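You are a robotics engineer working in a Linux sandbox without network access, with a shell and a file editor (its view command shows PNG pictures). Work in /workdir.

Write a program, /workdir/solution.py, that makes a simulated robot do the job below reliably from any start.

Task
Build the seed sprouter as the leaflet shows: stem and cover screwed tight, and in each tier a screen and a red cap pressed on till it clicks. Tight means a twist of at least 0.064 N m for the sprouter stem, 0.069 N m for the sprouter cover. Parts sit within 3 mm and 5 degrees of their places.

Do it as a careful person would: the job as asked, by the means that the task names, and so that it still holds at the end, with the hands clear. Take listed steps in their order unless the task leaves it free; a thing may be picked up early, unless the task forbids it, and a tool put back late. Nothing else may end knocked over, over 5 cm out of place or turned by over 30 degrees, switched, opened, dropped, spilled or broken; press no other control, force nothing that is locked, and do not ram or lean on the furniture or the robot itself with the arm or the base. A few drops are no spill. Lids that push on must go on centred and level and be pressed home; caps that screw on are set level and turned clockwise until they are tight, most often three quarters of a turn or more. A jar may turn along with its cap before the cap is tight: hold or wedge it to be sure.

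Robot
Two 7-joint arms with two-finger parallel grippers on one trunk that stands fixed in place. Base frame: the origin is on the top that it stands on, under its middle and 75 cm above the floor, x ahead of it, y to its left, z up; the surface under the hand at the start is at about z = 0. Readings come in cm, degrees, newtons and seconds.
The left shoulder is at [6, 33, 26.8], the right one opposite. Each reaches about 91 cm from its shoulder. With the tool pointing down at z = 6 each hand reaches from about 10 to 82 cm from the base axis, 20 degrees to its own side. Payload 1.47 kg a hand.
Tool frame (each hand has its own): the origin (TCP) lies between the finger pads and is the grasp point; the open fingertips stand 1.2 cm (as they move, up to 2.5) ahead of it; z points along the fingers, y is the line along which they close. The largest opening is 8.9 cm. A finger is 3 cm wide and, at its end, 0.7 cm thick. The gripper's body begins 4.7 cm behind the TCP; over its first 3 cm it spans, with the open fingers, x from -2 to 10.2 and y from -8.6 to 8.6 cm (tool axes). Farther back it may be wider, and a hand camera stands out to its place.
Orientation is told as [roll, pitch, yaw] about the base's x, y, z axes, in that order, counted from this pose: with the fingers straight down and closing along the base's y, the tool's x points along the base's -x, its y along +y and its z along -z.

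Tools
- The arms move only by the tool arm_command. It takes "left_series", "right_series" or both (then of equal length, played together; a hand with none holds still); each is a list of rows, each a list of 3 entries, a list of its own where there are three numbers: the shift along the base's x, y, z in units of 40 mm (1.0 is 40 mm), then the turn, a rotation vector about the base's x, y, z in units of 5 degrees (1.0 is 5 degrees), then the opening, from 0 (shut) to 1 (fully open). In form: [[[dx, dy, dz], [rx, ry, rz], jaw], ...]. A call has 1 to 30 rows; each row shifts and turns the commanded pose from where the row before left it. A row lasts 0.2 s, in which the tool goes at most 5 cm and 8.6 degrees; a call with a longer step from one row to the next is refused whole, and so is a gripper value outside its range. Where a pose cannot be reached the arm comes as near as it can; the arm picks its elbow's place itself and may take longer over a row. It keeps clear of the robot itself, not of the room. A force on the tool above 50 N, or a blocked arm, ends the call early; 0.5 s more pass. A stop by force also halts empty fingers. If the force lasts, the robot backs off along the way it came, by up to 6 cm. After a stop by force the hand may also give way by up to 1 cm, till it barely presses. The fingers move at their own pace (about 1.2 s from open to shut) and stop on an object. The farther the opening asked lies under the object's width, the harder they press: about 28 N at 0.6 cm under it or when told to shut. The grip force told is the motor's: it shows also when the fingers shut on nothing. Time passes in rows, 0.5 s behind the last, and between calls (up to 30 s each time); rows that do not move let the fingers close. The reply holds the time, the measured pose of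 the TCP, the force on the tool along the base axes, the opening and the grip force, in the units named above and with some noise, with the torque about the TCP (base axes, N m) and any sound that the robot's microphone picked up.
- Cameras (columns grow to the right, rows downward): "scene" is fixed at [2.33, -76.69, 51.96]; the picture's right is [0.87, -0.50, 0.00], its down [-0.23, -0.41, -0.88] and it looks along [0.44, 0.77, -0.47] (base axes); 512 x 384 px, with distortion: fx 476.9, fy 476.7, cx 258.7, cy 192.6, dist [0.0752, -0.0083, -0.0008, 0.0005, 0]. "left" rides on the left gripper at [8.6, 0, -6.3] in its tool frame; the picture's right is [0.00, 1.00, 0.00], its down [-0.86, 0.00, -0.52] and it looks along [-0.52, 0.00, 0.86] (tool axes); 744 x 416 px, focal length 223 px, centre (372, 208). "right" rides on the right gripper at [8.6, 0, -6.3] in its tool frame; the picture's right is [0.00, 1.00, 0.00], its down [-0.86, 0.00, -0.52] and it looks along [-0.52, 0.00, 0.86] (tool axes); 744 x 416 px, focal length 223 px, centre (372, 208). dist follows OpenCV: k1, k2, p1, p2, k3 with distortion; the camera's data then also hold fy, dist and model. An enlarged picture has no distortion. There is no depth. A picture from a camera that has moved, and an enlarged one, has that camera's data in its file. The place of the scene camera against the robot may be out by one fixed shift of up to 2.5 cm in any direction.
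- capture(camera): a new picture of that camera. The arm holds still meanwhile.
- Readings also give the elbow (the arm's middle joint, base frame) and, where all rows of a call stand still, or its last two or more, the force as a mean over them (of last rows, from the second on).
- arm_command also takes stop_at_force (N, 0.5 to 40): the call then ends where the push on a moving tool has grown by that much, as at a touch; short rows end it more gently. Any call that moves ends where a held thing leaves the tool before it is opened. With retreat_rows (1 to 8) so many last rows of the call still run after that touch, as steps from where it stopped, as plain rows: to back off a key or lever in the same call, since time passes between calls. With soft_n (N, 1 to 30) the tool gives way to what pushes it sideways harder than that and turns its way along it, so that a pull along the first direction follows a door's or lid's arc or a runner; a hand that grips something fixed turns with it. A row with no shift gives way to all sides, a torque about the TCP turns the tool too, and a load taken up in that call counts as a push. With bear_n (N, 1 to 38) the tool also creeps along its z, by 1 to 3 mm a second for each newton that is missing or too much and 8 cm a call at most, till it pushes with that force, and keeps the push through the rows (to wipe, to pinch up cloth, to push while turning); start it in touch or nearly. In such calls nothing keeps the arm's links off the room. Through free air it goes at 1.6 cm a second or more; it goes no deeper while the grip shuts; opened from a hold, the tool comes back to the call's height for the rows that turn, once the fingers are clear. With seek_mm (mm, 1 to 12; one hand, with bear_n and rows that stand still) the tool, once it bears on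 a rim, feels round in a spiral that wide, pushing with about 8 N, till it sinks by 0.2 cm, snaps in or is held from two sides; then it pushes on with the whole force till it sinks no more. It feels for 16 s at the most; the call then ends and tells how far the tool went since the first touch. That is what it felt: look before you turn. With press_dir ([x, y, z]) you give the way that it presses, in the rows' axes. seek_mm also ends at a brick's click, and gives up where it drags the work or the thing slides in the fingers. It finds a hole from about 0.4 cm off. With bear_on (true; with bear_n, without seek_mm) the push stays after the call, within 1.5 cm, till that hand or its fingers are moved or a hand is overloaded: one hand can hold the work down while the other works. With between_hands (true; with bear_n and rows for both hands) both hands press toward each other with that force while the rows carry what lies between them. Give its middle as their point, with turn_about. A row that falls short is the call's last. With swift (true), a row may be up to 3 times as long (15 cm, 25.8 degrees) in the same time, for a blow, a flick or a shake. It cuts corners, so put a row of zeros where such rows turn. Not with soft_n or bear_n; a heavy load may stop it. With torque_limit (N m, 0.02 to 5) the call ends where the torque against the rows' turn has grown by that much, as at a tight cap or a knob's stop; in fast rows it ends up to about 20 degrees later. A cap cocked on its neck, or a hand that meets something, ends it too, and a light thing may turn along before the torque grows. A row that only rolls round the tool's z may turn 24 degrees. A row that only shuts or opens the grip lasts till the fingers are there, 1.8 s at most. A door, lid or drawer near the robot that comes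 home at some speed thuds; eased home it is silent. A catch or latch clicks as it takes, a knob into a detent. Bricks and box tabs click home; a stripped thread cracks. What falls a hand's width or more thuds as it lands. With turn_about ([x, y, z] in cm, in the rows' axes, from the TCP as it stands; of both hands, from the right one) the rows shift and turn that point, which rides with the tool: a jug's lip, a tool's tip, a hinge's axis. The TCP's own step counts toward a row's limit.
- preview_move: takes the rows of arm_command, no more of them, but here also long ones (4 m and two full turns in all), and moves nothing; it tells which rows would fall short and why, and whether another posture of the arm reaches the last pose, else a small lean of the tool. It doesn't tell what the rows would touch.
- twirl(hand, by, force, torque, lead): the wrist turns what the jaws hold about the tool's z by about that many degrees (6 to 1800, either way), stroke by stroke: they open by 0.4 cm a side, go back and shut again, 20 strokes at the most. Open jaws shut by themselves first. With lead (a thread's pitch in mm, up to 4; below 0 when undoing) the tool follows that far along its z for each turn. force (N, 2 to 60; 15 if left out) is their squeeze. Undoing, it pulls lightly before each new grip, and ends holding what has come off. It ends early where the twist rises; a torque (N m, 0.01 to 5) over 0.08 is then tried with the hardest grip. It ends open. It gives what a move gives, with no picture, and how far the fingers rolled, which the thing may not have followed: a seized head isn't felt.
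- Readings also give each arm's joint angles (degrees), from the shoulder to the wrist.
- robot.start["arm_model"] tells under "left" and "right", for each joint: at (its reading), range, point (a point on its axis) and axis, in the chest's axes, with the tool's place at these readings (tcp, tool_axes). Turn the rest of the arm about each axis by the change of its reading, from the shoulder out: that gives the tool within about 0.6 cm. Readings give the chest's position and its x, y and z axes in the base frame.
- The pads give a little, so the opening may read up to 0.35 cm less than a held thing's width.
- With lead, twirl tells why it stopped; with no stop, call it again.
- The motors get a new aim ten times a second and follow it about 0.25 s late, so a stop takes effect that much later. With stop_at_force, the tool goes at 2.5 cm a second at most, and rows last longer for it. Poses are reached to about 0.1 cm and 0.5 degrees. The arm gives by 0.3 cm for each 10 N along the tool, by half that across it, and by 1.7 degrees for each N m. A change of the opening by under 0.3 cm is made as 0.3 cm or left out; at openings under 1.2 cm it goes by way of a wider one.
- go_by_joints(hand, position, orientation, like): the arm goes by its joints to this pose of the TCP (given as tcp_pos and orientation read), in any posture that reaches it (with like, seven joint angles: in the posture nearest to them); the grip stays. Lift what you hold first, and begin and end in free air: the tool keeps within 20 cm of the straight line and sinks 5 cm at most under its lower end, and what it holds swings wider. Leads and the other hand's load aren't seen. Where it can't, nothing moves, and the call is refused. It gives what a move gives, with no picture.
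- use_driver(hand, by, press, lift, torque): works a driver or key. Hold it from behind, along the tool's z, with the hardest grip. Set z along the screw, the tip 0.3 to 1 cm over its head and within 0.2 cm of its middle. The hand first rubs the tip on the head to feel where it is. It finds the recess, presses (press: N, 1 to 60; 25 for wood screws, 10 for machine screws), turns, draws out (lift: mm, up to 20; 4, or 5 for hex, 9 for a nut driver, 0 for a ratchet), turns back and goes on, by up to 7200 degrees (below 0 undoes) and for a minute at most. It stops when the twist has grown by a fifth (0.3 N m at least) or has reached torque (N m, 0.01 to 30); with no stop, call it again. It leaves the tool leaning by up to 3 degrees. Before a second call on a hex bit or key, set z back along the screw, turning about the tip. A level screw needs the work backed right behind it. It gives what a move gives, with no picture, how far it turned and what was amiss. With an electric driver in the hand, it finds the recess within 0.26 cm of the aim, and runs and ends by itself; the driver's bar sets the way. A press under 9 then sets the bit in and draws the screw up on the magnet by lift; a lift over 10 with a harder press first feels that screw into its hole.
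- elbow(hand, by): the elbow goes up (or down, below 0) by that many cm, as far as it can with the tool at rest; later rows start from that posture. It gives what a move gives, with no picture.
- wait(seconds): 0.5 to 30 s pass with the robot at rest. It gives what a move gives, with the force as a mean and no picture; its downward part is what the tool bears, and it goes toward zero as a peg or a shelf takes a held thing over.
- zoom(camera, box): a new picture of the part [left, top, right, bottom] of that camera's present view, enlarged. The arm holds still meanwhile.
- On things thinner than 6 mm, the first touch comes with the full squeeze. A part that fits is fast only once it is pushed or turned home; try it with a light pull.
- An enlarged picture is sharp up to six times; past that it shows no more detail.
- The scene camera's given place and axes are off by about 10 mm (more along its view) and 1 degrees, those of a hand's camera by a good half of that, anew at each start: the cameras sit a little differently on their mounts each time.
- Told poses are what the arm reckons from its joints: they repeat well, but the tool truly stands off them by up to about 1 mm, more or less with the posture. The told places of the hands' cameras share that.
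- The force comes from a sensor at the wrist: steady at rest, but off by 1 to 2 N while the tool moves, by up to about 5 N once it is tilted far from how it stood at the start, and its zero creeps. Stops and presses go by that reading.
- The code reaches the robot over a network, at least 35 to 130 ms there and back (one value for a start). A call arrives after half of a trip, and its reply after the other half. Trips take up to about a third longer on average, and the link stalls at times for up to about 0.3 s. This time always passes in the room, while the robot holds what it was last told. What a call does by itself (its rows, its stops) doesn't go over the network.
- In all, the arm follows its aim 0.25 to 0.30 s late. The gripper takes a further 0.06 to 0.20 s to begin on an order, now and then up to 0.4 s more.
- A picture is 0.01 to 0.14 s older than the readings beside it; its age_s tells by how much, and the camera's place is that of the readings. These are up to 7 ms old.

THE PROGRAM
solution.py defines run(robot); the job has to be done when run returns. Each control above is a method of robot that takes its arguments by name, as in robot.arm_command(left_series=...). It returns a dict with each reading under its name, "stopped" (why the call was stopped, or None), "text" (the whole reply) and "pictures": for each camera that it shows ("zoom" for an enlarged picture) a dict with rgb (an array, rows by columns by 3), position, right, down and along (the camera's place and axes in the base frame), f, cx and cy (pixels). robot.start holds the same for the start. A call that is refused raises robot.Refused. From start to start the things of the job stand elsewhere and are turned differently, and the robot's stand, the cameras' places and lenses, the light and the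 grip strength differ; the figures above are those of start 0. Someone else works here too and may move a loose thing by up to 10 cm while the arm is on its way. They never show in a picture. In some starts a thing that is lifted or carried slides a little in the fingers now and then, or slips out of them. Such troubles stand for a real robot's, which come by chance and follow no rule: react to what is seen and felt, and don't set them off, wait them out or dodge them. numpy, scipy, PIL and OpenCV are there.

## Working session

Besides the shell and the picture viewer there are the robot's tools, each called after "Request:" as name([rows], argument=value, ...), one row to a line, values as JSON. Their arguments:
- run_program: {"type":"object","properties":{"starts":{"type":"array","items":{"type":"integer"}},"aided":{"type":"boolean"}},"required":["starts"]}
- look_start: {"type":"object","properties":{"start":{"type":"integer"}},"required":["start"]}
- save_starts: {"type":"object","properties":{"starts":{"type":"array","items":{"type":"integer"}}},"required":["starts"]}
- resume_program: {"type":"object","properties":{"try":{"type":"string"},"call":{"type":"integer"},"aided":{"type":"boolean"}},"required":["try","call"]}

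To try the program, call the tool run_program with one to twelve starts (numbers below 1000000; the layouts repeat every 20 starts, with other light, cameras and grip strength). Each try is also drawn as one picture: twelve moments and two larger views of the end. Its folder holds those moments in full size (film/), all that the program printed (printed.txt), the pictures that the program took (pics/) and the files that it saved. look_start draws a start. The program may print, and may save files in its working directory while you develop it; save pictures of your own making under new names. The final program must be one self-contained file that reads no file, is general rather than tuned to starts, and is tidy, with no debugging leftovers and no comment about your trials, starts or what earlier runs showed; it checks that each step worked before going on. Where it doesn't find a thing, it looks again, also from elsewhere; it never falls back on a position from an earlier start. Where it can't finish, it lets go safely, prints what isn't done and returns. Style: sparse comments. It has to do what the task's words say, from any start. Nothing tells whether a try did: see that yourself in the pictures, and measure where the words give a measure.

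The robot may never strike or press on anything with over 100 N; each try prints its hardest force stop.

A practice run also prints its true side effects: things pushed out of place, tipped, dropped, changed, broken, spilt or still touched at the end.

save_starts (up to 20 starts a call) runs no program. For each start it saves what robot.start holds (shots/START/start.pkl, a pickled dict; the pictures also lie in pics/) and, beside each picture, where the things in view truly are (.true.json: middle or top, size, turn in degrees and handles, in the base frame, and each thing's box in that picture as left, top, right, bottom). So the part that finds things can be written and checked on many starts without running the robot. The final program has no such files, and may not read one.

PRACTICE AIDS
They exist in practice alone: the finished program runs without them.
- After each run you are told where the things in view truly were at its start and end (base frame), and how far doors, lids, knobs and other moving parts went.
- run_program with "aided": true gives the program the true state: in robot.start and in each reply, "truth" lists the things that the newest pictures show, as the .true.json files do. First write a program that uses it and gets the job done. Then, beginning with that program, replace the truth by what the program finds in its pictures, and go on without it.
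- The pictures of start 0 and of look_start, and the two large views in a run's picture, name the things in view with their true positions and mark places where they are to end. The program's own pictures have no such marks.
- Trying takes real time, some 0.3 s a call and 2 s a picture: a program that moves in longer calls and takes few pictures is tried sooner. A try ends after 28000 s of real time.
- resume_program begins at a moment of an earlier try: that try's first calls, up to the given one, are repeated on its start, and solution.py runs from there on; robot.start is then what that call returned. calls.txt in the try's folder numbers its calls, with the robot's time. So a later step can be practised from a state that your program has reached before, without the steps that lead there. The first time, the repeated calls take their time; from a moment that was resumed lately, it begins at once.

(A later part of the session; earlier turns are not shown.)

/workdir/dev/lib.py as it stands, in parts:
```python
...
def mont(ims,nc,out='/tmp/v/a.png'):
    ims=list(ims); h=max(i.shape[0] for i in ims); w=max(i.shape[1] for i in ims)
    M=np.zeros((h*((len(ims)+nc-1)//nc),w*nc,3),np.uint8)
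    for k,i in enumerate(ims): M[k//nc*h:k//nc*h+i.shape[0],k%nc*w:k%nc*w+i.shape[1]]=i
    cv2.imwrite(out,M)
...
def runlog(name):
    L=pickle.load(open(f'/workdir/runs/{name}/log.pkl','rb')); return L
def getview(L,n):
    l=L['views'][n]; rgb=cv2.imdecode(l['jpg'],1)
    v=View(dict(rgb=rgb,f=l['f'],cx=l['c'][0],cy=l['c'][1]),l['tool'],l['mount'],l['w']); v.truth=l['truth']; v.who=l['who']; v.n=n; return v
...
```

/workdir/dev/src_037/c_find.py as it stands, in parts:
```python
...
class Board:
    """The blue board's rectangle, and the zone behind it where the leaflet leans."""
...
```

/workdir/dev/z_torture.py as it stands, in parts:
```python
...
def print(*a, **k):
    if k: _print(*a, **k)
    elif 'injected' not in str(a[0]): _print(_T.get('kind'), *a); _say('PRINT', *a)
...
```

```bash
cd /workdir && cat src/f_job.py
```

```text
TRIES, STROKES = 7, 18
HEAVIEST = 3.5
SWEEP_SHIFTS = 0, -7, 7
OUTLOOKS = (0, 22), (90, 22), (-90, 0), (-90, 22), (0, 0)
MARKED, THREADED = ("tier", "screen"), ("stem", "cover")
CALIBRATION_VIEWS = (135, -20, 0), (110, 15, 22), (50, 28, -5), (-15, 22, 14), (-75, -15, 0), (-130, 28, 0)


class Hold:
    """How a part is held: its width, and where its axis passes the fingertips, in height and along the tool's x.

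    It counts as let down into its place within slack of its seat.
    """

    def __init__(self, width, opening, tip, offset=0.0, tilt=0.0, slack=0.8):
        self.width, self.opening, self.tip, self.offset, self.tilt = width, opening, tip, offset, tilt
        self.slack = slack

    def grasp(self, side=0.0):
        """The tool's pose in the part's frame, with the camera toward this side."""
        axes = pointing(side + 180, self.tilt)
        return frame(UP * self.tip - axes @ [self.offset, 0, finger_reach(0)], axes)


HOLDS = {"stem": Hold(1.4, 3.0, 5.6, slack=0.65), "tier": Hold(2.4, 3.6, 1.4, 0.15, 29),
         "screen": Hold(3.25, 4.4, 1.35, 0.15, 29), "cap": Hold(1.6, 2.2, 1.1, 0.4, slack=0.5),
         "cover": Hold(3.0, 4.4, 1.5, slack=0.85)}
ROD_OPENING = 2.7


def rod_grasp(kind, turn=0, offset=0.0, aside=0.0, tilt=0, up=0.0):
    """A grasp from above on a lying rod, turned against its axis, with its middle off the tool's axis."""
    shape, slope = SHAPES[kind], np.sin(np.radians(tilt))
    hold = Hold(0, 0, up + 0.2 - shape.radius + 1.55 * abs(slope) + offset * slope, offset, tilt)
    return frame(UP * shape.height / 2, spin([0, -90, 0])) @ hold.grasp(180 + turn) @ frame([0, aside, 0])


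def leading_grasps(kind, pose):
    """The grasps that lead on to a part's place."""
    hold = HOLDS[kind]
    if lean(pose) > 120:
        return []
    if is_lying(pose):
        return [rod_grasp(kind, offset=hold.tip - SHAPES[kind].height / 2 - 1.7)]
    return [hold.grasp(side) for side in (range(-75, 76, 5) if kind in MARKED else range(0, 360, 15))]


def moving_grasps(kind, pose):
    """Sets of grasps that only serve to move a part to a better spot, the surest first."""
    hold, shape = HOLDS[kind], SHAPES[kind]
    if is_lying(pose):
        flat = inv(pose) @ lying(middle_of(pose, shape) - 0.3 * UP, bearing(pose[:3, 2]), shape)
        flat = flat if lean(pose) > 120 else frame()
        yield [flat @ rod_grasp(kind, turn, offset, aside, tilt) for turn in (180, 0) for tilt in (0, -15, 15)
               for aside in (0, -0.3, 0.3) for offset in (0, -1.1, 1.1, -1.6, 1.6) if offset * tilt <= 0]
        for up in (0, 0.95) * (kind == "cap"):
            yield [flat @ rod_grasp(kind, turn, offset, up=up)
                   for turn in range(90, 450, 15) for offset in sorted(np.arange(-1.4, 1.5, 0.2), key=abs)]
    elif lean(pose) > 90:
        for up, offset in ((0, 0), (0.2, -0.6), (0.2, 0.6)):
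            top = Hold(0, 0, hold.tip + up, offset, -15)
            yield [frame(UP * shape.height, DOWN) @ top.grasp(side) for side in range(0, 360, 15)]
    else:
        yield [hold.grasp(side) for side in range(0, 360, 15)]


def set_down_pose(shape, grasp):
    """How a part held by this grasp is set down: upright, on its side, or so aslant that it falls on its side."""
    if grasp[2, 2] < -0.4:
        return frame()
    if grasp[2, 2] < 0.4:
        return lying(UP * shape.radius, 0, shape)
    return frame(UP * 1.6, pointing(0, 55) @ grasp[:3, :3].T) @ frame(-UP * shape.height / 2)


def opening_for(kind, pose, grasp):
    askew = abs(grasp[2, 1])
    return ROD_OPENING + 1.8 * askew * (1 - askew) if is_lying(pose) else HOLDS[kind].opening


def clearance(tool, opening, points):
    return 1.5 * room(tool, opening, points) - 0.3


def first_good(choices, rate):
    """The first choice that rates well, or else the best."""
    ratings = []
    for choice in choices:
        ratings.append(rate(choice))
        if ratings[-1] > 0.7:
            break
    return choices[np.argmax(ratings)]


def measure(views, kind, guess, spread, floor=0.35):
    pose, match = fit(views, SHAPES[kind], guess, spread)
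    if match < floor:
        raise Trouble(f"the {kind} is not where it was expected")
    return pose


def is_started(kind, pose, place):
    """Whether a part stands on its thread or spigot, so that it only needs turning or pressing."""
    return apart(pose, place) < 0.9 and lean(pose) < (6 if kind == "cover" else 15)


class Job:
    def __init__(self, robot):
        readings = dict(robot.start)
        self.arms = [Arm(robot, name, readings) for name in SIDES]
        self.bench = None
        self.offered, self.setbacks, self.tried = False, 0, []

    @property
    def fastened(self):
        return any(arm.fastened for arm in self.arms)

    def begin_part(self, offered):
        """offered tells whether the part that is due has been brought to the stack."""
        self.offered = offered
        for arm in self.arms:
            arm.fastened = False

    def other(self, arm):
        return self.arms[arm is self.arms[0]]

    def go(self, arm, goal):
        self.other(arm).park()
        arm.travel(goal)

    # Looking

    def sweep(self, shift=0.0):
        """Overlapping views of the whole table from both hands."""
        views = []
        for arm in self.arms:
            arm.grip(WIDEST)
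            for y in (32, 10):
                axes = pointing(-90 * arm.side, 14)
                self.go(arm, frame([36 + shift, y * arm.side, 40] - axes @ CAMERA[:3, 3], axes))
                views.append((arm, arm.zoom([150, 6, 594, 254])))
        return views

    def calibrate(self, arm, base):
        """Finds how the hand's camera sits on its mount, from views of the base."""
        base, views = frame([base[0, 3], base[1, 3], BOARD_TOP]), []
        for roll, tilt, off in CALIBRATION_VIEWS:
            side = bearing(base[:3, 3] - arm.shoulder) + roll * arm.side
            tools = [arm.viewpoint(apply(base, 2 * UP), side, tilt + more, off) for more in (0, 10, 20)]
            tool = first_good(tools, lambda tool: arm.ease(tool) + 0.5)
            if arm.ease(tool) > 0:
                self.go(arm, tool)
                views.append(arm.look(base, BASE, 2.5))
        result = calibrate(views, base, BOARD_TOP)
        if result is None:
            raise Trouble("the base does not show well enough")
        arm.mount, base = result
        return base

    def prepare(self):
        for shift in SWEEP_SHIFTS:
            try:
                views = self.sweep(shift)
                board = Board([view for _, view in views])
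                bases = [found for _, view in views for found in find_discs(view, board) if found[0] == "base"]
                if not bases:
                    raise Trouble("the base was not found")
                base = max(bases, key=lambda found: found[2])[1]
                for arm in self.arms[::-1]:
                    base = self.calibrate(arm, base)
                self.bench = Bench(board, base)
                return self.take_stock(views)
            except Trouble as trouble:
                print(f"Looking again: {trouble}.")
        raise Trouble("the base could not be measured")

    def take_stock(self, views):
        for arm, view in views:
            view.mount = arm.mount
        views = [view for _, view in views]
        bench = self.bench
        bench.board = Board(views)
        bench.base, bench.parts = find_parts(views, bench.board, bench.base, bench.stack_shape())

    def hover(self, point, shift=0.0, arm=None):
        """Brings a camera over the point, after a setback from another side. Gives the arm used."""
        roll, tilt = OUTLOOKS[self.setbacks % len(OUTLOOKS)]

        def rating(way):
            arm, tool = way
            ease = min(arm.ease(shifted(tool, tool[:3, 1] * s)) for s in (shift, -shift))
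            return (min(ease, 0.4 if self.setbacks else 1) + 0.01 * arm.side * point[1]
                    - 0.001 * abs(arm.posture(tool)[2] - roll) - 0.015 * abs(180 - lean(tool) - tilt))

        arms, tilts = [arm] if arm else self.arms, (22, 0) if point[2] < 3 else (22,)
        arm, tool = max([(arm, arm.viewpoint(point, side, tilt))
                         for arm in arms for side in range(0, 360, 30) for tilt in tilts], key=rating)
        self.go(arm, shifted(tool, tool[:3, 1] * -shift))
        arm.grip(WIDEST)
        return arm

    def sight_cap(self, near, reach):
        """The pose of a cap within reach of this point, from two views. None if there is none."""
        arm, zone = self.hover(near, 5), Shape([(reach, 0)])
        first = arm.look(frame(near), zone)
        arm.move(shifted(arm.aim, arm.aim[:3, 1] * 10))
        return locate_cap([first, arm.look(frame(near), zone)], near, reach)

    def inspect(self, kind, pose):
        """The pose of a loose part from a closer look."""
        shape = SHAPES[kind]
        if kind == "cap":
            pose = self.sight_cap(middle_of(pose, shape), 2.5)
            if pose is None:
                raise Trouble("the cap is not where it was expected")
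            middle = middle_of(pose, shape)
            gap = self.bench.board.level(middle) + shape.radius - middle[2]
            return raised(pose, gap) if abs(gap) < 0.4 and abs(lean(pose) - 90) < 5 else pose
        view = self.hover(middle_of(pose, shape)).look(pose, shape, 1.5)
        turn = (1, 1, 4) if is_lying(pose) else (2, 2, 0)
        pose = measure([view], kind, pose, freedom((0.3, 0.3, 0.2), turn))
        pose = find_mark(view, kind, pose) if kind in MARKED else pose
        if pose is None:
            raise Trouble(f"the {kind}'s spigot or hole does not show")
        return pose

    def sight_stack(self, view):
        """Measures where the stack stands."""
        bench = self.bench
        spread = freedom((0.4, 0.4, 0.25), (0.3, 0.3, 0))
        pose, match = fit([view], bench.stack_shape(), frame(bench.base[:3, 3]), spread)
        if match < 0.25:
            raise Trouble("the base is not where it was expected")
        height = bench.seat("screen")
        bench.base = frame(apply(pose, UP * height) - UP * height)

    def sight_spigot(self, view):
        bench = self.bench
        tier = turned(bench.place("tier"), bench.facing - TO_ROBOT)
        tier = find_mark(view, "tier", tier, 15)
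        if tier is not None:
            bench.facing = bearing(tier[:3, 0])

    def in_hand(self, arm):
        """Measures how the held part sits in the fingers."""
        kind, grasp = arm.load
        guess = arm.pose @ inv(grasp)
        view = arm.look(guess, SHAPES[kind], 0.8)
        slide, turn = (0.4, 5) if kind in MARKED else (0.25, 4)
        pose = measure([view], kind, guess, freedom((slide, 0.1, slide), (1.5, turn, 1.5), view.tool[:3, :3]))
        marked = find_mark(view, kind, pose, 25) if kind in MARKED else None
        return inv(pose if marked is None else marked) @ view.tool

    # Handling

    def best_grasp(self, kind, pose, points, grasps, onward):
        """Rating, arm and grasp of the best way to take a part.

        A rating of 0 leaves little to spare. A grasp that has failed twice on the same spot is rated low.
        """
        place, ways = self.bench.place(kind), [(-np.inf, None, None)]
        for grasp in grasps:
            tool = pose @ grasp
            hand = tool, opening_for(kind, pose, grasp), points
            gap = -1 if is_lying(pose) and pinches(*hand) else clearance(*hand)
            if sum(apart(tool, old) < 1.5 and difference(tool, old)[1] < 20 for old in self.tried) > 1:
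                gap = min(gap, 0.1)
            for arm in self.arms:
                rating = min(gap, arm.ease(tool))
                if onward and kind in MARKED:
                    rating = min(rating, arm.ease(place @ grasp), 1.3 - abs(wrap(camera_side(grasp))) / 70)
                ways.append((rating + 0.002 * arm.side * pose[1, 3] + 0.05 * (not arm.parked), arm, grasp))
        return max(ways, key=lambda way: way[0])

    def choose_grasp(self, kind, pose):
        """The arm and grasp for a part, and whether they lead on to its place."""
        points, ways = self.bench.obstacles(apply(pose, SHAPES[kind].surface())[:, 2].min()), []
        for rank, grasps in enumerate([leading_grasps(kind, pose), *moving_grasps(kind, pose)]):
            ways.append(self.best_grasp(kind, pose, points, grasps, rank == 0) + (rank,))
            if ways[-1][0] > 0.15:
                break
        rating, arm, grasp, rank = max(ways, key=lambda way: way[0] - 0.1 * way[3])
        if rating < -0.35:
            raise Trouble(f"no way to grasp the {kind} was found")
        return arm, grasp, rank == 0

    def close_on(self, arm, kind):
        opening = arm.opening
        if not -0.4 < arm.grip(0) - HOLDS[kind].width < (1.05 if kind == "cap" else 0.8):
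            arm.release(opening)
            raise Trouble(f"the fingers did not close on the {kind}")

    def pick(self, arm, kind, pose, grasp):
        shape, opening = SHAPES[kind], opening_for(kind, pose, grasp)
        hover = 3.0 if is_lying(pose) else shape.height - HOLDS[kind].tip + 1.6
        self.tried.append(pose @ grasp)
        self.go(arm, pose @ grasp)
        arm.grip(opening)
        arm.approach(raised(pose @ grasp, hover), 2.0)
        if kind != "cap" or apart(pose, self.bench.base) > TIER.radius:
            turn = (0, 0, 4) if is_lying(pose) else (1, 1, 0)
            pose = measure([arm.look(pose, shape)], kind, pose, freedom((0.2, 0.2, 0.08), turn))
        arm.move(raised(pose @ grasp, hover))
        empty = arm.reading("contact_force")[2]
        arm.approach(pose @ grasp, 0.3, allowance=0.45)
        self.close_on(arm, kind)
        arm.load = kind, grasp
        arm.move(raised(arm.aim, 3), 0.8)
        if empty - arm.reading("contact_force")[2] > HEAVIEST:
            arm.move(raised(arm.aim, -3), 0.4)
            arm.release(opening)
            raise Trouble(f"the {kind} hangs on to something")

    def put_down(self, arm):
        """Sets the held part on a free spot of the board and gives its pose."""
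        kind, grasp = arm.load
        shape = SHAPES[kind]
        points = self.bench.obstacles(BOARD_TOP)
        spots = sorted(self.bench.free_spots(),
                       key=lambda free: 0.03 * norm(free[0][:2] - arm.aim[:2, 3]) - min(free[1] - shape.radius, 6))
        poses = [shifted(turned(frame(), angle) @ set_down_pose(shape, grasp), spot)
                 for spot, _ in spots[:8] for angle in range(0, 360, 30)]
        pose = first_good(poses, lambda pose: min(
            arm.ease(pose @ grasp), clearance(pose @ grasp, 4.5, points),
            self.best_grasp(kind, pose, points, leading_grasps(kind, pose) or [grasp], True)[0]))
        self.go(arm, pose @ grasp)
        if not arm.move(raised(pose @ grasp, 1.5), 2.0, BUMP):
            arm.move(raised(pose @ grasp, -0.8), 0.15, 4)
        arm.release(arm.width + 1.2)
        arm.rise()
        return pose

    def hand_over(self, giver):
        """The other hand takes the rod by its upper end, in line with it."""
        taker = self.other(giver)
        kind, given = giver.load
        hold, shape = HOLDS[kind], SHAPES[kind]
        turn = frame(axes=pointing(-90 * giver.side, -45)) @ inv(given)
        taken = max((hold.grasp(side) for side in (0, 180)), key=lambda grasp: -(turn @ grasp)[2, 0])
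        points = self.bench.obstacles(0)

        def rating(pose):
            return min(min(arm.ease(pose @ grasp), room(pose @ grasp, 3, points) - 2)
                       for arm, grasp in ((giver, given), (taker, taken)))

        spots = [(x, y, z) for z in (10, 13) for y in (0, -10, 10, -20, 20) for x in range(25, 52, 5)]
        pose = first_good([shifted(turn, spot - apply(turn, UP * hold.tip)) for spot in spots], rating)
        back = pose[:3, 2] * (shape.height - hold.tip + 2.0)
        self.go(giver, pose @ given)
        giver.approach(pose @ given, 2.0)
        taker.grip(hold.width + 0.8)
        taker.travel(shifted(pose @ taken, back + pose[:3, 2] * 8))
        taker.approach(shifted(pose @ taken, back), 2.0)
        seen = measure([taker.look(pose, shape)], kind, pose, freedom((0.25, 0.25, 0.25), (3, 3, 3)), 0.3)
        shift = apply(seen, UP * (hold.tip + 0.3)) - apply(pose, UP * (hold.tip + 0.3))
        pose = shifted(pose, shift - pose[:3, 2] * (shift @ pose[:3, 2]))
        taker.move(shifted(pose @ taken, back))
        taker.move(shifted(pose @ taken, pose[:3, 2] * -0.9), 0.15, 3)
        taker.move(shifted(taker.aim, pose[:3, 2] * 0.3))
        if abs(taker.grip(0) - hold.width) > 0.3:
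            taker.release(hold.opening)
            taker.move(shifted(taker.aim, back))
            raise Trouble(f"the {taker.name} hand missed the {kind}")
        taker.load = kind, hold.grasp()
        giver.release(ROD_OPENING)
        giver.move(shifted(giver.aim, giver.aim[:3, 2] * -6), 1.5)
        giver.move(shifted(giver.aim, [0, 10 * giver.side, 4]))
        return taker

    def fetch(self, kind, pose):
        """Gives the arm that holds the part, ready to set it in place."""
        for _ in range(3):
            arm, grasp, onward = self.choose_grasp(kind, pose)
            self.pick(arm, kind, pose, grasp)
            if not onward:
                pose = self.inspect(kind, self.put_down(arm))
            elif is_lying(pose):
                return self.hand_over(arm)
            else:
                if kind not in MARKED:
                    arm.load = kind, HOLDS[kind].grasp(self.best_side(arm, kind))
                return arm
        raise Trouble(f"the {kind} could not be brought to a good spot")

    def best_side(self, arm, kind):
        """Where the camera goes, in the part's frame, when a round part is set in place."""
        return 0 if kind == "cap" else bearing(self.bench.base[:3, 3] - arm.shoulder) - TO_ROBOT + 90 * arm.side

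    # Building

    def lower(self, arm, kind, goal):
        """Lets the held part down and feels for its way if it is caught. Tells whether it has reached its seat."""
        def height():
            return arm.pose[2, 3] - goal[2, 3]

        def push(spot, force):
            arm.move(raised(spot, 0.2 if kind == "tier" else -0.9), 0.25 if kind in MARKED else 0.15, force)
            return height() < HOLDS[kind].slack

        if push(goal, 6) or push(goal, 11):
            return True
        # Rubbing would turn the stack, so the part is lifted between touches.
        for angle in range(0, 360, 60):
            if kind == "cap" or kind in MARKED and height() > 2:
                spot = shifted(goal, 0.16 * heading(angle))
                arm.move(raised(spot, height() + 0.3))
                if push(spot, 7):
                    return True
        for _ in range(2 if kind in THREADED else self.setbacks > 1):
            arm.seek()
            if height() < HOLDS[kind].slack:
                return True
        return False

    def insert(self, arm):
        """Lines the held part up over its place and lowers it until it rests on its seat."""
        bench = self.bench
        kind, grasp = arm.load
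        if kind in ("stem", "cap"):
            hover, beyond = 3.5, 0
        else:
            hover, beyond = STEM_TOP + 1.5 - bench.seat(kind), 8.6 if kind == "cover" else 11.5
        sighting = raised(bench.place(kind) @ grasp, hover)
        sighting = shifted(sighting, -beyond * heading(camera_side(sighting)))
        self.go(arm, sighting)
        for _ in range(3):
            arm.approach(sighting, 2.0)
            view = arm.look(bench.base, bench.stack_shape())
            self.sight_stack(view)
            if kind in ("screen", "cap"):
                self.sight_spigot(view)
            place = bench.place(kind)
            if beyond:
                arm.approach(raised(place @ grasp, hover), 2.0)
            goal = place @ self.in_hand(arm)
            if room(goal, HOLDS[kind].opening, bench.obstacles(place[2, 3])) < -0.1:
                raise Trouble(f"the {kind} has slid too far in the fingers")
            arm.move(raised(goal, hover))
            zero = arm.reading("contact_force")
            if self.lower(arm, kind, goal):
                return arm.relax(zero)
            arm.move(raised(arm.aim, goal[2, 3] + hover - arm.aim[2, 3]), 1.0)
        raise Trouble(f"the {kind} does not go into its place")

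    def take_hold(self, kind, pose):
        """Grips a part that is already on the stack."""
        grasps = {arm: HOLDS[kind].grasp(self.best_side(arm, kind)) for arm in self.arms}
        arm = max(self.arms, key=lambda arm: arm.ease(pose @ grasps[arm]) + 0.5 * (not arm.parked))
        self.go(arm, pose @ grasps[arm])
        arm.grip(HOLDS[kind].opening)
        arm.approach(raised(pose @ grasps[arm], 3), 2.0)
        arm.approach(pose @ grasps[arm], 0.3)
        self.close_on(arm, kind)
        return arm

    def click_cap(self, arm):
        """Presses the held cap and then, if it hasn't clicked, presses harder with the shut fingertips."""
        hold = HOLDS["cap"]
        if not self.fastened:
            arm.move(raised(arm.aim, -1.5), 0.15, 20)
        arm.grip(hold.opening)
        if not self.fastened:
            arm.move(raised(arm.aim, CAP.height - hold.tip + 0.9), 0.5)
            arm.grip(0)
            if not arm.move(raised(arm.aim, -2.0), 0.15, 5):
                raise Trouble("the fingertips missed the cap")
            arm.press()

    def screw_tight(self, arm, kind):
        hold = HOLDS[kind]
        position = (raised(self.bench.place(kind), 0.35) @ hold.grasp())[:3, 3]
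        for _ in range(STROKES):
            rising = arm.spin_down()
            arm.grip(hold.opening)
            arm.roll_back(position)
            zero = arm.reading("torque")[2]
            self.close_on(arm, kind)
            arm.fastened = rising and arm.tighten(zero)
            if arm.fastened:
                return

    def install(self, kind, found):
        """Brings a part home, from the table or from where it was found on the stack. Gives the arm used."""
        bench, place = self.bench, self.bench.place(kind)
        if found is not None and kind not in MARKED and is_started(kind, found, place):
            arm = self.take_hold(kind, frame(found[:3, 3], place[:3, :3]))
            if kind == "cap":
                bench.facing = TO_ROBOT
                arm.move(shifted(arm.aim, (bench.place(kind) - found)[:3, 3] * [1, 1, 0]), 0.1)
        else:
            arm = self.fetch(kind, self.inspect(kind, bench.take(kind)) if found is None else found)
            self.begin_part(offered=True)
            self.insert(arm)
            arm.load = None
        if kind == "cap":
            self.click_cap(arm)
        else:
            if kind in THREADED:
                self.screw_tight(arm, kind)
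            arm.grip(HOLDS[kind].opening)
        arm.move(raised(arm.aim, 3), 0.8)
        return arm

    def on_stack(self, kind, arm=None):
        """The pose of the part that is due next, if it is on the stack at all."""
        bench, shape = self.bench, SHAPES[kind]
        arm = self.hover(middle_of(bench.place(kind), shape), arm=arm)
        if kind != "cover":
            self.sight_stack(arm.look(bench.base, bench.stack_shape()))
        place = bench.place(kind)
        view = arm.look(place, shape, 1.5)
        guesses = [raised(place, z) for z in ((0, 1.3) if kind == "screen" else (0,))]
        pose, match = best_fit([view], shape, guesses, freedom((0.2, 0.2, 0.3), (1, 1, 0)))
        if kind == "cover" and match < 0.6:
            askew = [frame(place[:3, 3] + off * heading(way) + 1.1 * UP, spin(13 * heading(way + 90)))
                     for way in range(0, 360, 45) for off in (1, 2.3)]
            pose, match = best_fit([view], shape, askew, freedom((0.5, 0.5, 0.3), (3, 3, 0)))
        if match > (0.25 if kind == "tier" else 0.6) and pose[2, 3] > place[2, 3] - 0.6:
            if kind == "cover" and is_started(kind, pose, place):
                bench.base = shifted(bench.base, (pose - place)[:3, 3] * [1, 1, 0])
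            return find_mark(view, kind, pose, floor=0.2 if kind == "tier" else 0.05) if kind in MARKED else pose
        return self.sight_cap(apply(bench.place("screen"), UP * 1.1), 5.0) if kind == "cap" else None

    def is_home(self, kind, pose):
        if pose is None or kind not in MARKED and not self.fastened:
            return False
        place = self.bench.place(kind)
        way = {"tier": pose[:3, 0], "cap": (pose - self.bench.base)[:3, 3]}.get(kind, heading(TO_ROBOT))
        return (apart(pose, place) < 0.6 and pose[2, 3] < place[2, 3] + 0.35 and lean(pose) < 4
                and abs(wrap(bearing(way) - TO_ROBOT)) < 3)

    def clear_hands(self):
        for arm in sorted(self.arms, key=lambda arm: arm.load is not None):
            if not arm.load and arm.width > arm.opening + 0.5:
                arm.grip(arm.width + 1.2)
            arm.rise()
        for arm in self.arms:
            if arm.load and arm.width > 0.7:
                self.put_down(arm)
            arm.load = None

    def add(self, kind):
        bench, found, self.setbacks, self.tried = self.bench, None, 0, []
        self.begin_part(offered=False)
        for attempt in range(TRIES):
            try:
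                if attempt and found is None:
                    self.clear_hands()
                    self.take_stock(self.sweep(SWEEP_SHIFTS[self.setbacks % 3]))
                    self.setbacks += 1
                    if self.offered or len(bench.parts[kind]) < bench.wanted(kind):
                        found = self.on_stack(kind)
                if not self.is_home(kind, found):
                    found = self.on_stack(kind, self.install(kind, found))
                if self.is_home(kind, found):
                    if kind == "tier":
                        bench.facing = bearing(found[:3, 0])
                    return bench.stack.append(kind)
                print(f"The {kind} is not home yet.")
            except Trouble as trouble:
                print(f"Looking again: {trouble}.")
                found = None
        raise Trouble(f"the {kind} could not be fitted")

    def leave(self):
        for step in [self.clear_hands] + [arm.park for arm in self.arms]:
            try:
                step()
            except Trouble as trouble:
                print(f"While leaving: {trouble}.")


def run(robot):
    job = Job(robot)
    try:
        job.prepare()
        for kind in SEQUENCE:
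            job.add(kind)
        print("The sprouter is built.")
    except Trouble as trouble:
        done = len(job.bench.stack) if job.bench else 0
        print(f"Stopped: {trouble}. Not fitted: {', '.join(SEQUENCE[done:])}.")
    job.leave()
```

```bash
cd /workdir && cat dev/z_dev.py dev/z_torture.py dev/lib.py dev/ed.py; ls runs | tail -20; for s in 220 225; do echo == $s; tail -25 runs/044_start$s/dev.txt | cut -c1-220; done
```

```text
# ---- development hooks ----
import pickle as _pk, time as _tm, re as _re, traceback as _tb
np.set_printoptions(precision=2, suppress=True, linewidth=200)
_LOG = dict(views=[], fits=[], events=[])
_OUT = open("dev.txt", "w")
_STATE = dict(truth=[], calls=0, t=0, depth=0)
_NAMES = dict(base="sprouter base", stem="sprouter stem", tier="sprouter tier", screen="seed screen", cap="siphon cap", cover="sprouter cover")
def _say(*a):
    print(f"{_STATE['calls']:4d} {_STATE['t']:6.1f}", *a, file=_OUT, flush=True)
_call = Arm.call
def _dcall(self, control, **k):
    _STATE['calls'] += 1
    try:
        r = _call(self, control, **k)
    except Trouble as t:
        _say("REFUSED", control, t); raise
    _STATE['t'] = r.get('time', _STATE['t'])
    if r.get('truth') is not None and control == "zoom": _STATE['truth'] = r['truth']
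    if control != "zoom":
        extra = [l for l in r['text'].split('\n') if l and not l.startswith(('stops so far', 'left_', 'right_', 'chest', 'time', 'left joints', 'right joints'))]
        opts = {a: b for a, b in k.items() if a in ('stop_at_force', 'bear_n', 'seek_mm', 'by', 'torque', 'torque_limit')}
        n = len(k.get(self.name + '_series', []))
        _say(" ", self.name[0], control[:5], n, opts or '', self.reading('tcp_pos'), self.reading('orientation'), 'F', self.reading('contact_force'), 'w', self.width, *(['T', self.reading('torque')] if 'bear_n' in k else []),
             *(['q', self.reading('joint angles').round()] if control == 'go_by_joints' else []), *(['>>', _re.sub(r'stopped in row (\d+) .\w+ hand.: the force on the tool changed by as much.*?tool got', r'TOUCH\1', ' | '.join(extra))] if extra else []))
    return r
Arm.call = _dcall
_zoom = Arm.zoom
def _dzoom(self, box):
    v = _zoom(self, box)
    v.n = len(_LOG['views'])
    _LOG['views'].append(dict(jpg=cv2.imencode('.png', v.rgb.astype(np.uint8))[1], f=v.f, c=v.centre + .5, tool=v.tool, mount=v.mount, w=v.opening, arm=self.name,
                              truth=_STATE['truth'], call=_STATE['calls'], who=[f.name for f in _tb.extract_stack()[-7:-1] if not f.name.startswith('_')]))
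    v.truth = _STATE['truth']
    return v
Arm.zoom = _dzoom
_fit = fit
def _kind(shape):
    return next((k for k, s in SHAPES.items() if s is shape), 'stack')
def _err(kind, pose, truth):
    k = 'base' if kind == 'stack' else kind
    c = middle_of(pose, SHAPES[k]) if k != 'base' else apply(pose, UP * 2.1)
    ts = [t for t in truth or [] if t['name'] == _NAMES[k]]
    if not ts: return ''
    t = min(ts, key=lambda t: norm(c - t['centre']))
    return f"err {c - t['centre']} true {t['centre']} yaw {t['yaw']} tilt {t['tilt']}"
def fit(views, shape, guess, spread):
    pose, match = _fit(views, shape, guess, spread)
    who = [f.name for f in _tb.extract_stack()[:-1]]
    if not any(w in who for w in ('find_parts', 'find_discs', 'locate_cap', 'calibrate')):
        kind = _kind(shape)
        _LOG['fits'].append(dict(views=[v.n for v in views], kind=kind, shape=(shape.circles, shape.walls, shape.rings), guess=guess, spread=spread, pose=pose, match=match, who=who[-6:]))
        w = [x for x in who if not x.startswith('_') and x not in ('measure', '<genexpr>', '<listcomp>', 'best_fit')][-1]
        _say('FIT', len(_LOG['fits']) - 1, w, kind, 'v', [v.n for v in views], f'm {match:.2f}', 'd', (pose - guess)[:3, 3], f'turn {difference(pose, guess)[1]:.1f}', _err(kind, pose, views[-1].truth))
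    return pose, match
def _trace(owner, name, show=None):
    f = getattr(owner, name) if owner else globals()[name]
    def _w(*a, **k):
        if owner: _say('==', name, *[getattr(x, 'name', x) for x in a[1:] if isinstance(x, (str, Arm))])
        try:
            r = f(*a, **k)
        except Trouble as t:
            if not getattr(t, 'said', 0): _say('TROUBLE', name, t); t.said = 1
            raise
        if show: _say('  ->', name, show(r, a))
        return r
    if owner: setattr(owner, name, _w)
    else: globals()[name] = _w
for _n in ('add', 'pick', 'put_down', 'hand_over', 'insert', 'clear_hands', 'click_cap', 'take_hold', 'screw_tight', 'leave', 'take_stock', 'on_stack'):
    if hasattr(Job, _n): _trace(Job, _n)
_trace(None, 'solve_mount', lambda r, a: f'n {len(a[0])} mount {(inv(CAMERA) @ r[0])[:3, 3]} base {r[1][:3, 3]} misfit {r[2]:.2f}')
_trace(None, 'find_mark', lambda r, a: None if r is None else f'{a[1]} v {a[0].n} dir {bearing(r[:3, 0]) % 360:.1f}')
_trace(None, 'locate_cap', lambda r, a: None if r is None else f'v {[v.n for v in a[0]]} lean {lean(r):.0f} dir {bearing(r[:3, 2]):.1f} ' + _err('cap', r, a[0][-1].truth))
_trace(None, 'find_parts', lambda r, a: (r[0][:3, 3], {k: [middle_of(p, SHAPES[k])[:2].round(1).tolist() for p in v] for k, v in r[1].items()}))
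_screw = Job.screw_tight
def _yaws(arm, kind, tag):
    v = arm.zoom([0, 0, 744, 416])
    _say('YAWS', tag, [(t['name'].split()[-1], t['yaw'], t['centre'][2]) for t in v.truth or [] if t['name'] in (_NAMES[kind], _NAMES['base'], _NAMES['tier'])])
def _dscrew(self, arm, kind):
    if _STATE['truth']: _yaws(arm, kind, 'before')
    _screw(self, arm, kind)
    if _STATE['truth']: _yaws(arm, kind, 'after')
Job.screw_tight = _dscrew
_leave = Job.leave
def _dleave(self):
    _leave(self)
    if self.bench and _STATE['truth']: self.take_stock(self.sweep()); _leave(self)
Job.leave = _dleave
_run = run
def run(robot):
    t0 = _tm.process_time()
    try:
        _run(robot)
    except Exception:
        _say('EXC', _tb.format_exc()); print(_tb.format_exc()[-300:])
    finally:
        print('calls', _STATE['calls'], 'pics', len(_LOG['views']), 'cpu', round(_tm.process_time() - t0), 't', _STATE['t'])
        _pk.dump(_LOG, open('log.pkl', 'wb'))


# ---- random drops ----
_T = dict(left=0, rng=None, n=0, stats=[])
_rise = Arm.rise
def _irise(self):
    if self.load and self.width > 0.7 and self.aim[2, 3] < 15 and _T['left'] and _T['rng'].random() < CHANCE:
        _T['left'] -= 1; _T['n'] += 1
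        h = min(_T['rng'].uniform(4, 10), 22 - self.aim[2, 3])
        _say('INJECT', self.load[0], round(h, 1), self.aim[:3, 3])
        self.move(raised(self.aim, h), 2.5)
        self.opening = self.width + 1.0
        side = _T['rng'].normal(size=3) * [0.5, 0.5, 0]
        try:
            self.play([shifted(self.aim, (side + UP) * k) for k in (1, 2, 3, 4)])
        finally:
            self.grip(0)
        raise Trouble("injected slip")
    _rise(self)
Arm.rise = _irise
_add = Job.add
_print = print
def print(*a, **k):
    if k: _print(*a, **k)
    elif 'injected' not in str(a[0]): _print(_T.get('kind'), *a); _say('PRINT', *a)
def _iadd(self, kind):
    if _T['rng'] is None: _T['rng'] = np.random.default_rng(int(abs(self.bench.base[0, 3]) * 1e6))
    if len(self.bench.stack) >= STOP_AFTER: raise Trouble("test ends")
    _T['left'] = DROPS[kind]; _T['kind'] = f'{len(self.bench.stack)}{kind}'
    global TRIES
    TRIES = 6 + DROPS[kind]
    try: _add(self, kind)
    finally: _T['left'] = 0; _T['kind'] = f"drops {_T['n']}"
Job.add = _iadd
import pickle,sys,glob,time,os
exec(''.join(open(f).read() for f in sorted(glob.glob('/workdir/src/[a-c]_*.py'))))
np.set_printoptions(precision=3,suppress=True,linewidth=170)
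STARTS=[0,2,4,6,7,8,9,11,12,13,16,17]
def load(s): return pickle.load(open(f'/workdir/runs/010_start{s}/log.pkl','rb'))
def mkview(l,mount=CAMERA,off=None):
    p=l['pic']; R=np.array([p['right'],p['down'],p['along']]).T@inv(CAMERA[:3,:3]); R=Rotation.from_matrix(R).as_matrix()
    pos=l['pose'][0] if off is None else p['position']-off-R@CAMERA[:3,3]
    return View(p,frame(pos,R),mount,l.get('w',8.9))
def draw(v,shape,pose,im=None,k=1):
    if im is None: im=cv2.resize(v.rgb.astype(np.uint8)[...,::-1].copy(),None,fx=k,fy=k,interpolation=cv2.INTER_CUBIC)
    e=Edges(v,shape,pose,3)
    if len(e.points):
        for uv,w in zip(e.pixels,e.matched()[1]):
            cv2.circle(im,tuple(int(a) for a in ((uv+.5)*k-.5)*16),int(1.3*16),(255,0,255) if w>.3 else (255,200,0),-1,cv2.LINE_AA,4)
    return im
def mont(ims,nc,out='/tmp/v/a.png'):
    ims=list(ims); h=max(i.shape[0] for i in ims); w=max(i.shape[1] for i in ims)
    M=np.zeros((h*((len(ims)+nc-1)//nc),w*nc,3),np.uint8)
    for k,i in enumerate(ims): M[k//nc*h:k//nc*h+i.shape[0],k%nc*w:k%nc*w+i.shape[1]]=i
    cv2.imwrite(out,M)
def offs(L,h): return np.mean([l['pic']['position']-mkview(l).eye[:3,3] for l in L[:-1] if l['h']==h],0)
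def rzfit(items,circ,reach=3,its=4,fix=None):
    # items: (view,pose,rings); refine one circle (r,z)
    r,z=circ
    for it in range(its):
        A=[];b=[];W=[]
        for v,pose,rings in items:
            e=Edges(v,Shape([(r,z)],rings=rings),pose,reach)
            if not len(e.points): continue
            o,w=e.matched(reach/2 if it<2 else 1); J=e.jacobian(pose[:3,3])[:,:3]@pose[:3,:3]
            rad=unit(apply(inv(pose),e.points)*[1,1,0]); A.append(np.c_[(J*rad).sum(1),J[:,2]]); b.append(o); W.append(w)
        A,b,W=map(np.concatenate,(A,b,W)); reg=np.diag([1e9 if fix=='r' else 1,1e9 if fix=='z' else 1])
        d=np.linalg.solve(A.T*W@A+reg,A.T*W@b); r+=d[0]; z+=d[1]
    return round(float(r),3),round(float(z),3),'share',round(float(W.mean()),2),'n',len(W),'rms',round(float(np.sqrt((W*(b-A@d)**2).sum()/W.sum())),2)
if os.path.exists('/workdir/dev/mounts.pkl'): MOUNT=pickle.load(open('/workdir/dev/mounts.pkl','rb'))
def looks(kind):
    for s in STARTS:
        for l in load(s):
            if l['name'].startswith(kind+'_'): yield s,l,mkview(l,*MOUNT[s,l['h']])
def runlog(name):
    L=pickle.load(open(f'/workdir/runs/{name}/log.pkl','rb')); return L
def getview(L,n):
    l=L['views'][n]; rgb=cv2.imdecode(l['jpg'],1)
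    v=View(dict(rgb=rgb,f=l['f'],cx=l['c'][0],cy=l['c'][1]),l['tool'],l['mount'],l['w']); v.truth=l['truth']; v.who=l['who']; v.n=n; return v
def showfit(L,i,k=1,bare=False,w=500):
    f=L['fits'][i]; v=getview(L,f['views'][0]); k=w/max(v.size)
    im=cv2.resize(v.rgb.astype(np.uint8)[...,::-1].copy(),None,fx=k,fy=k,interpolation=cv2.INTER_AREA if k<1 else cv2.INTER_CUBIC)
    if not bare: draw(v,Shape(*f['shape']),f['pose'],im,k)
    cv2.putText(im,f"{i} {f['kind']} {f['match']:.2f}",(4,16),0,.5,(0,255,255),1); return im
def sub(f,a,b,n=1):
    s=open(f).read(); assert s.count(a)>=1,(f,a); assert n!=1 or s.count(a)==1,(f,a,s.count(a)); open(f,'w').write(s.replace(a,b))
def span(f,a,b,new):
    s=open(f).read(); i=s.index(a); j=s.index(b,i) if b else len(s); open(f,'w').write(s[:i]+new+s[j:])
A,B,C,D,Eb,F=('/workdir/src/'+x for x in('a_geom.py','b_vision.py','c_find.py','d_arm.py','e_bench.py','f_job.py'))
038_start117
041_start101
041_start103
041_start115
041_start116
041_start117
041_start205
042_start103
043_start220
043_start221
043_start222
043_start223
043_start224
043_start225
044_start220
044_start221
044_start222
044_start223
044_start224
044_start225
== 220
 873 1781.5   -> find_parts (array([35.13, -0.14,  0.91]), {'stem': [], 'tier': [], 'screen': [], 'cap': [], 'cover': [[32.5, 15.5]]})
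 873 1781.5 == on_stack cap
 874 1791.6   r go_by 0  [29.76  1.29 23.04] [ -0.1  22.  149.8] F [-0.6 -1.4 -1.2] w 8.83 q [ 47.  -9.  18. 128. -21.  64. 105.]
 875 1791.6 FIT 111 sight_stack stack v [237] m 0.77 d [0.07 0.01 0.  ] turn 0.3 err [0.08 0.06 0.01] true [35.1, -0.2, 3.0] yaw -90.0 tilt 0
 876 1791.6 FIT 112 on_stack cap v [238] m 0.38 d [-0.43 -0.2  -0.17] turn 1.1 err [-0.36 -0.32  2.84] true [31.5, -0.1, 8.5] yaw -156.0 tilt 0
 877 1794.5   r go_by 0  [35.88  5.76 22.96] [ -0.1  21.9 149.9] F [-0.6 -1.6 -1.1] w 8.83 q [ 80.   4. -19. 114. -23.  64. 102.]
 879 1796.0   r arm_c 4  [30.82 -2.93 22.95] [ -0.1  21.9 150. ] F [-0.5 -1.4 -1.1] w 8.83
 880 1796.0   -> locate_cap None
 880 1796.0 PRINT Looking again: no loose cap was found.
 880 1796.0 TROUBLE add the cap could not be fitted
 880 1796.0 PRINT Stopped: the cap could not be fitted. Not fitted: cap, cover.
 880 1796.0 == leave
 880 1796.0 == clear_hands
 881 1799.4   r go_by 0  [ 24.96 -55.    35.  ] [ 0.1 -0.1 90.1] F [-0.4 -1.5 -1.1] w 8.83 q [-48. -36.  -1. 129.  -0.  88.  41.]
 882 1801.7   l go_by 0  [36.01 25.15 31.84] [ -0.2  14.2 -89.9] F [0.  0.4 0.7] w 8.88 q [ 30. -29.  -4. 129. -15.  87. 118.]
 884 1803.3   l go_by 0  [36.06  3.09 31.83] [ -0.1  13.9 -90.3] F [-0.2  0.6  0.7] w 8.88 q [ 43.  -2.   7. 103.  -9.  90. 140.]
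 886 1806.1   l go_by 0  [25.02 54.99 35.  ] [  0.   -0.1 -89.7] F [-0.5  0.3  0.4] w 8.88 q [-48. -36.  -1. 129.  -0.  87.  42.]
 887 1808.5   r go_by 0  [ 36.   -25.17  31.77] [ 0.1 14.  90.2] F [-0.4 -1.8 -1.2] w 8.83 q [ 30. -29.  -4. 129. -14.  86. 118.]
 889 1810.7   r go_by 0  [36.05 -3.28 31.78] [-0.2 14.  89.7] F [-0.5 -1.6 -1.1] w 8.83 q [ 43.  -2.   6. 104.  -9.  89. 141.]
 890 1810.7 == take_stock
 890 1810.7   -> find_parts (array([35.14, -0.14,  0.91]), {'stem': [], 'tier': [], 'screen': [], 'cap': [], 'cover': [[32.5, 15.4]]})
 890 1810.7 == leave
 890 1810.7 == clear_hands
 891 1820.6   r go_by 0  [ 25.09 -54.99  35.03] [ 0.   0.  89.9] F [-0.6 -1.4 -1.2] w 8.83 q [-48. -36.  -1. 129.  -0.  87.  42.]
 891 1820.6 PRINT calls 891 pics 245 cpu 189 t 1820.6
== 225
 661 1371.5 FIT 75 pick cap v [184] m 0.83 d [-0.01 -0.03  0.01] turn 0.2 err [-0.08 -0.02  0.01] true [57.2, 13.3, 0.8] yaw 97.0 tilt 90
 662 1372.6   l arm_c 2  [56.16 13.18  6.64] [0.  0.1 7.1] F [-0.2  0.1 -0.1] w 2.64
 663 1375.6   l arm_c 12 {'stop_at_force': 7} [56.17 13.15  3.71] [0.  0.1 7.1] F [-0.1 -0.1 -0.1] w 2.64
 664 1377.2   l arm_c 1  [56.26 13.11  4.  ] [0.  0.  7.1] F [-1.2  0.4  4.9] w 0.0
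 665 1378.8   l arm_c 1  [56.24 13.13  4.  ] [0.1 0.2 7.1] F [-0.1  0.1 -0.2] w 2.67
 665 1378.8 TROUBLE pick the fingers did not close on the cap
 665 1378.8 PRINT Looking again: the fingers did not close on the cap.
 665 1378.8 TROUBLE add the cap could not be fitted
 665 1378.8 PRINT Stopped: the cap could not be fitted. Not fitted: cap, tier, screen, cap, cover.
 665 1378.8 == leave
 665 1378.8 == clear_hands
 666 1381.1   l arm_c 9  [56.14 13.15 23.05] [0.1 0.1 7.1] F [-0.1  0.1 -0.2] w 2.67
 667 1385.6   l go_by 0  [25.02 54.98 34.96] [  0.1   0.1 -90. ] F [ 0.   0.1 -0.3] w 2.67 q [-49. -36.  -0. 129.  -0.  87.  41.]
 668 1387.4   l arm_c 1  [25.04 54.96 35.03] [  0.1   0.1 -90. ] F [ 0.   0.1 -0.2] w 8.84
 669 1389.8   l go_by 0  [36.05 25.12 31.79] [  0.2  14.1 -90.1] F [-0.3  0.4 -0.3] w 8.84 q [ 30. -29.  -4. 129. -15.  86. 118.]
 671 1391.2   l go_by 0  [36.05  3.03 31.8 ] [  0.2  14.3 -90. ] F [-0.5  0.3 -0.4] w 8.84 q [ 44.  -2.   6. 103.  -9.  90. 141.]
 673 1394.0   l go_by 0  [25.02 55.01 34.99] [  0.1  -0.2 -89.9] F [-0.2  0.   0.1] w 8.84 q [-48. -36.  -1. 129.  -0.  87.  41.]
 674 1396.2   r go_by 0  [ 36.05 -25.14  31.78] [ 0.1 14.1 90.1] F [-0.7  0.3 -0.4] w 8.84 q [ 22. -29.   2. 129. -12.  86. 115.]
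 676 1398.3   r go_by 0  [35.98 -3.31 31.78] [ 0.1 14.  90.1] F [ 0.   0.1 -0.5] w 8.84 q [ 43.  -2.   6. 104.  -9.  90. 140.]
 677 1398.3 == take_stock
 677 1398.3   -> find_parts (array([35.11,  0.04,  0.89]), {'stem': [], 'tier': [[49.4, 33.4], [59.0, 29.0]], 'screen': [[48.7, -30.2]], 'cap': [[57.4, 13.2]], 'cover': [[20.0, 5.0]]})
 677 1398.3 == leave
 677 1398.3 == clear_hands
 678 1411.0   r go_by 0  [ 25.03 -54.93  35.04] [ 0.   0.  90.1] F [-0.1  0.2 -0.6] w 8.84 q [-48. -36.  -1. 129.  -0.  87.  41.]
 678 1411.0 PRINT calls 678 pics 189 cpu 167 t 1411.0
```

```bash
cd /workdir && mkdir -p /tmp/v && cat > /tmp/t1.py <<'E'
exec(open('dev/lib.py').read())
ims=[]
for run,n in (('044_start220',4),('044_start225',4),('044_start223',4)):
    L=runlog(run); N=len(L['views'])
    vs=[getview(L,i) for i in range(N-4,N)]
    b=Board(vs); print(run,N,b.low,b.high)
    T={ (t['name'],tuple(t['centre'])):t for v in vs for t in v.truth}
    for t in T.values():
        if t['centre'][0]>52 or 'board' in t['name']: print('  ',{k:t[k] for k in t if k not in('box',)})
    for v in (vs[1],vs[3]):
        im=v.rgb.astype(np.uint8)[...,::-1]; ims.append(cv2.resize(im,None,fx=700/im.shape[1],fy=700/im.shape[1],interpolation=cv2.INTER_AREA))
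    del L
mont(ims,2)
E
python3 /tmp/t1.py
```

```text
044_start220 245 [ 24.95  -38.175] [55.05 38.05]
   {'name': 'siphon cap', 'centre': [57.8, 3.4, 0.8], 'size': [1.6, 1.6, 2.0], 'yaw': -22.0, 'tilt': 89, 'foot_top_z': [-0.3, 1.9]}
   {'name': 'sprouter work board', 'centre': [40.0, 0.0, 1.1], 'size': [76.0, 30.0, 2.1], 'yaw': -90.0, 'tilt': 0, 'foot_top_z': [0.0, 2.1]}
   {'name': 'sprouter leaflet', 'centre': [68.9, -4.2, 13.3], 'size': [42.0, 19.3, 26.5], 'yaw': -93.0, 'tilt': 0, 'foot_top_z': [0.0, 26.5]}
044_start225 189 [ 24.95 -38.05] [55.175 38.175]
   {'name': 'siphon cap', 'centre': [57.2, 13.2, 0.8], 'size': [1.6, 1.6, 2.0], 'yaw': 97.0, 'tilt': 90, 'foot_top_z': [-0.1, 1.7]}
   {'name': 'sprouter work board', 'centre': [40.0, 0.0, 1.1], 'size': [76.0, 30.0, 2.1], 'yaw': -90.0, 'tilt': 0, 'foot_top_z': [0.0, 2.1]}
   {'name': 'sprouter leaflet', 'centre': [67.7, -4.1, 13.3], 'size': [42.0, 19.3, 26.5], 'yaw': -91.0, 'tilt': 0, 'foot_top_z': [0.0, 26.5]}
044_start223 71 [ 24.95 -38.05] [54.925 37.925]
   {'name': 'sprouter stem', 'centre': [56.9, -2.3, 0.7], 'size': [1.4, 1.4, 10.2], 'yaw': 3.0, 'tilt': 90, 'foot_top_z': [-0.3, 1.7]}
   {'name': 'sprouter work board', 'centre': [40.0, 0.0, 1.1], 'size': [76.0, 30.0, 2.1], 'yaw': -90.0, 'tilt': 0, 'foot_top_z': [0.0, 2.1]}
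   {'name': 'sprouter leaflet', 'centre': [67.5, -4.0, 13.3], 'size': [42.0, 19.3, 26.5], 'yaw': -90.0, 'tilt': 0, 'foot_top_z': [0.0, 26.5]}
```

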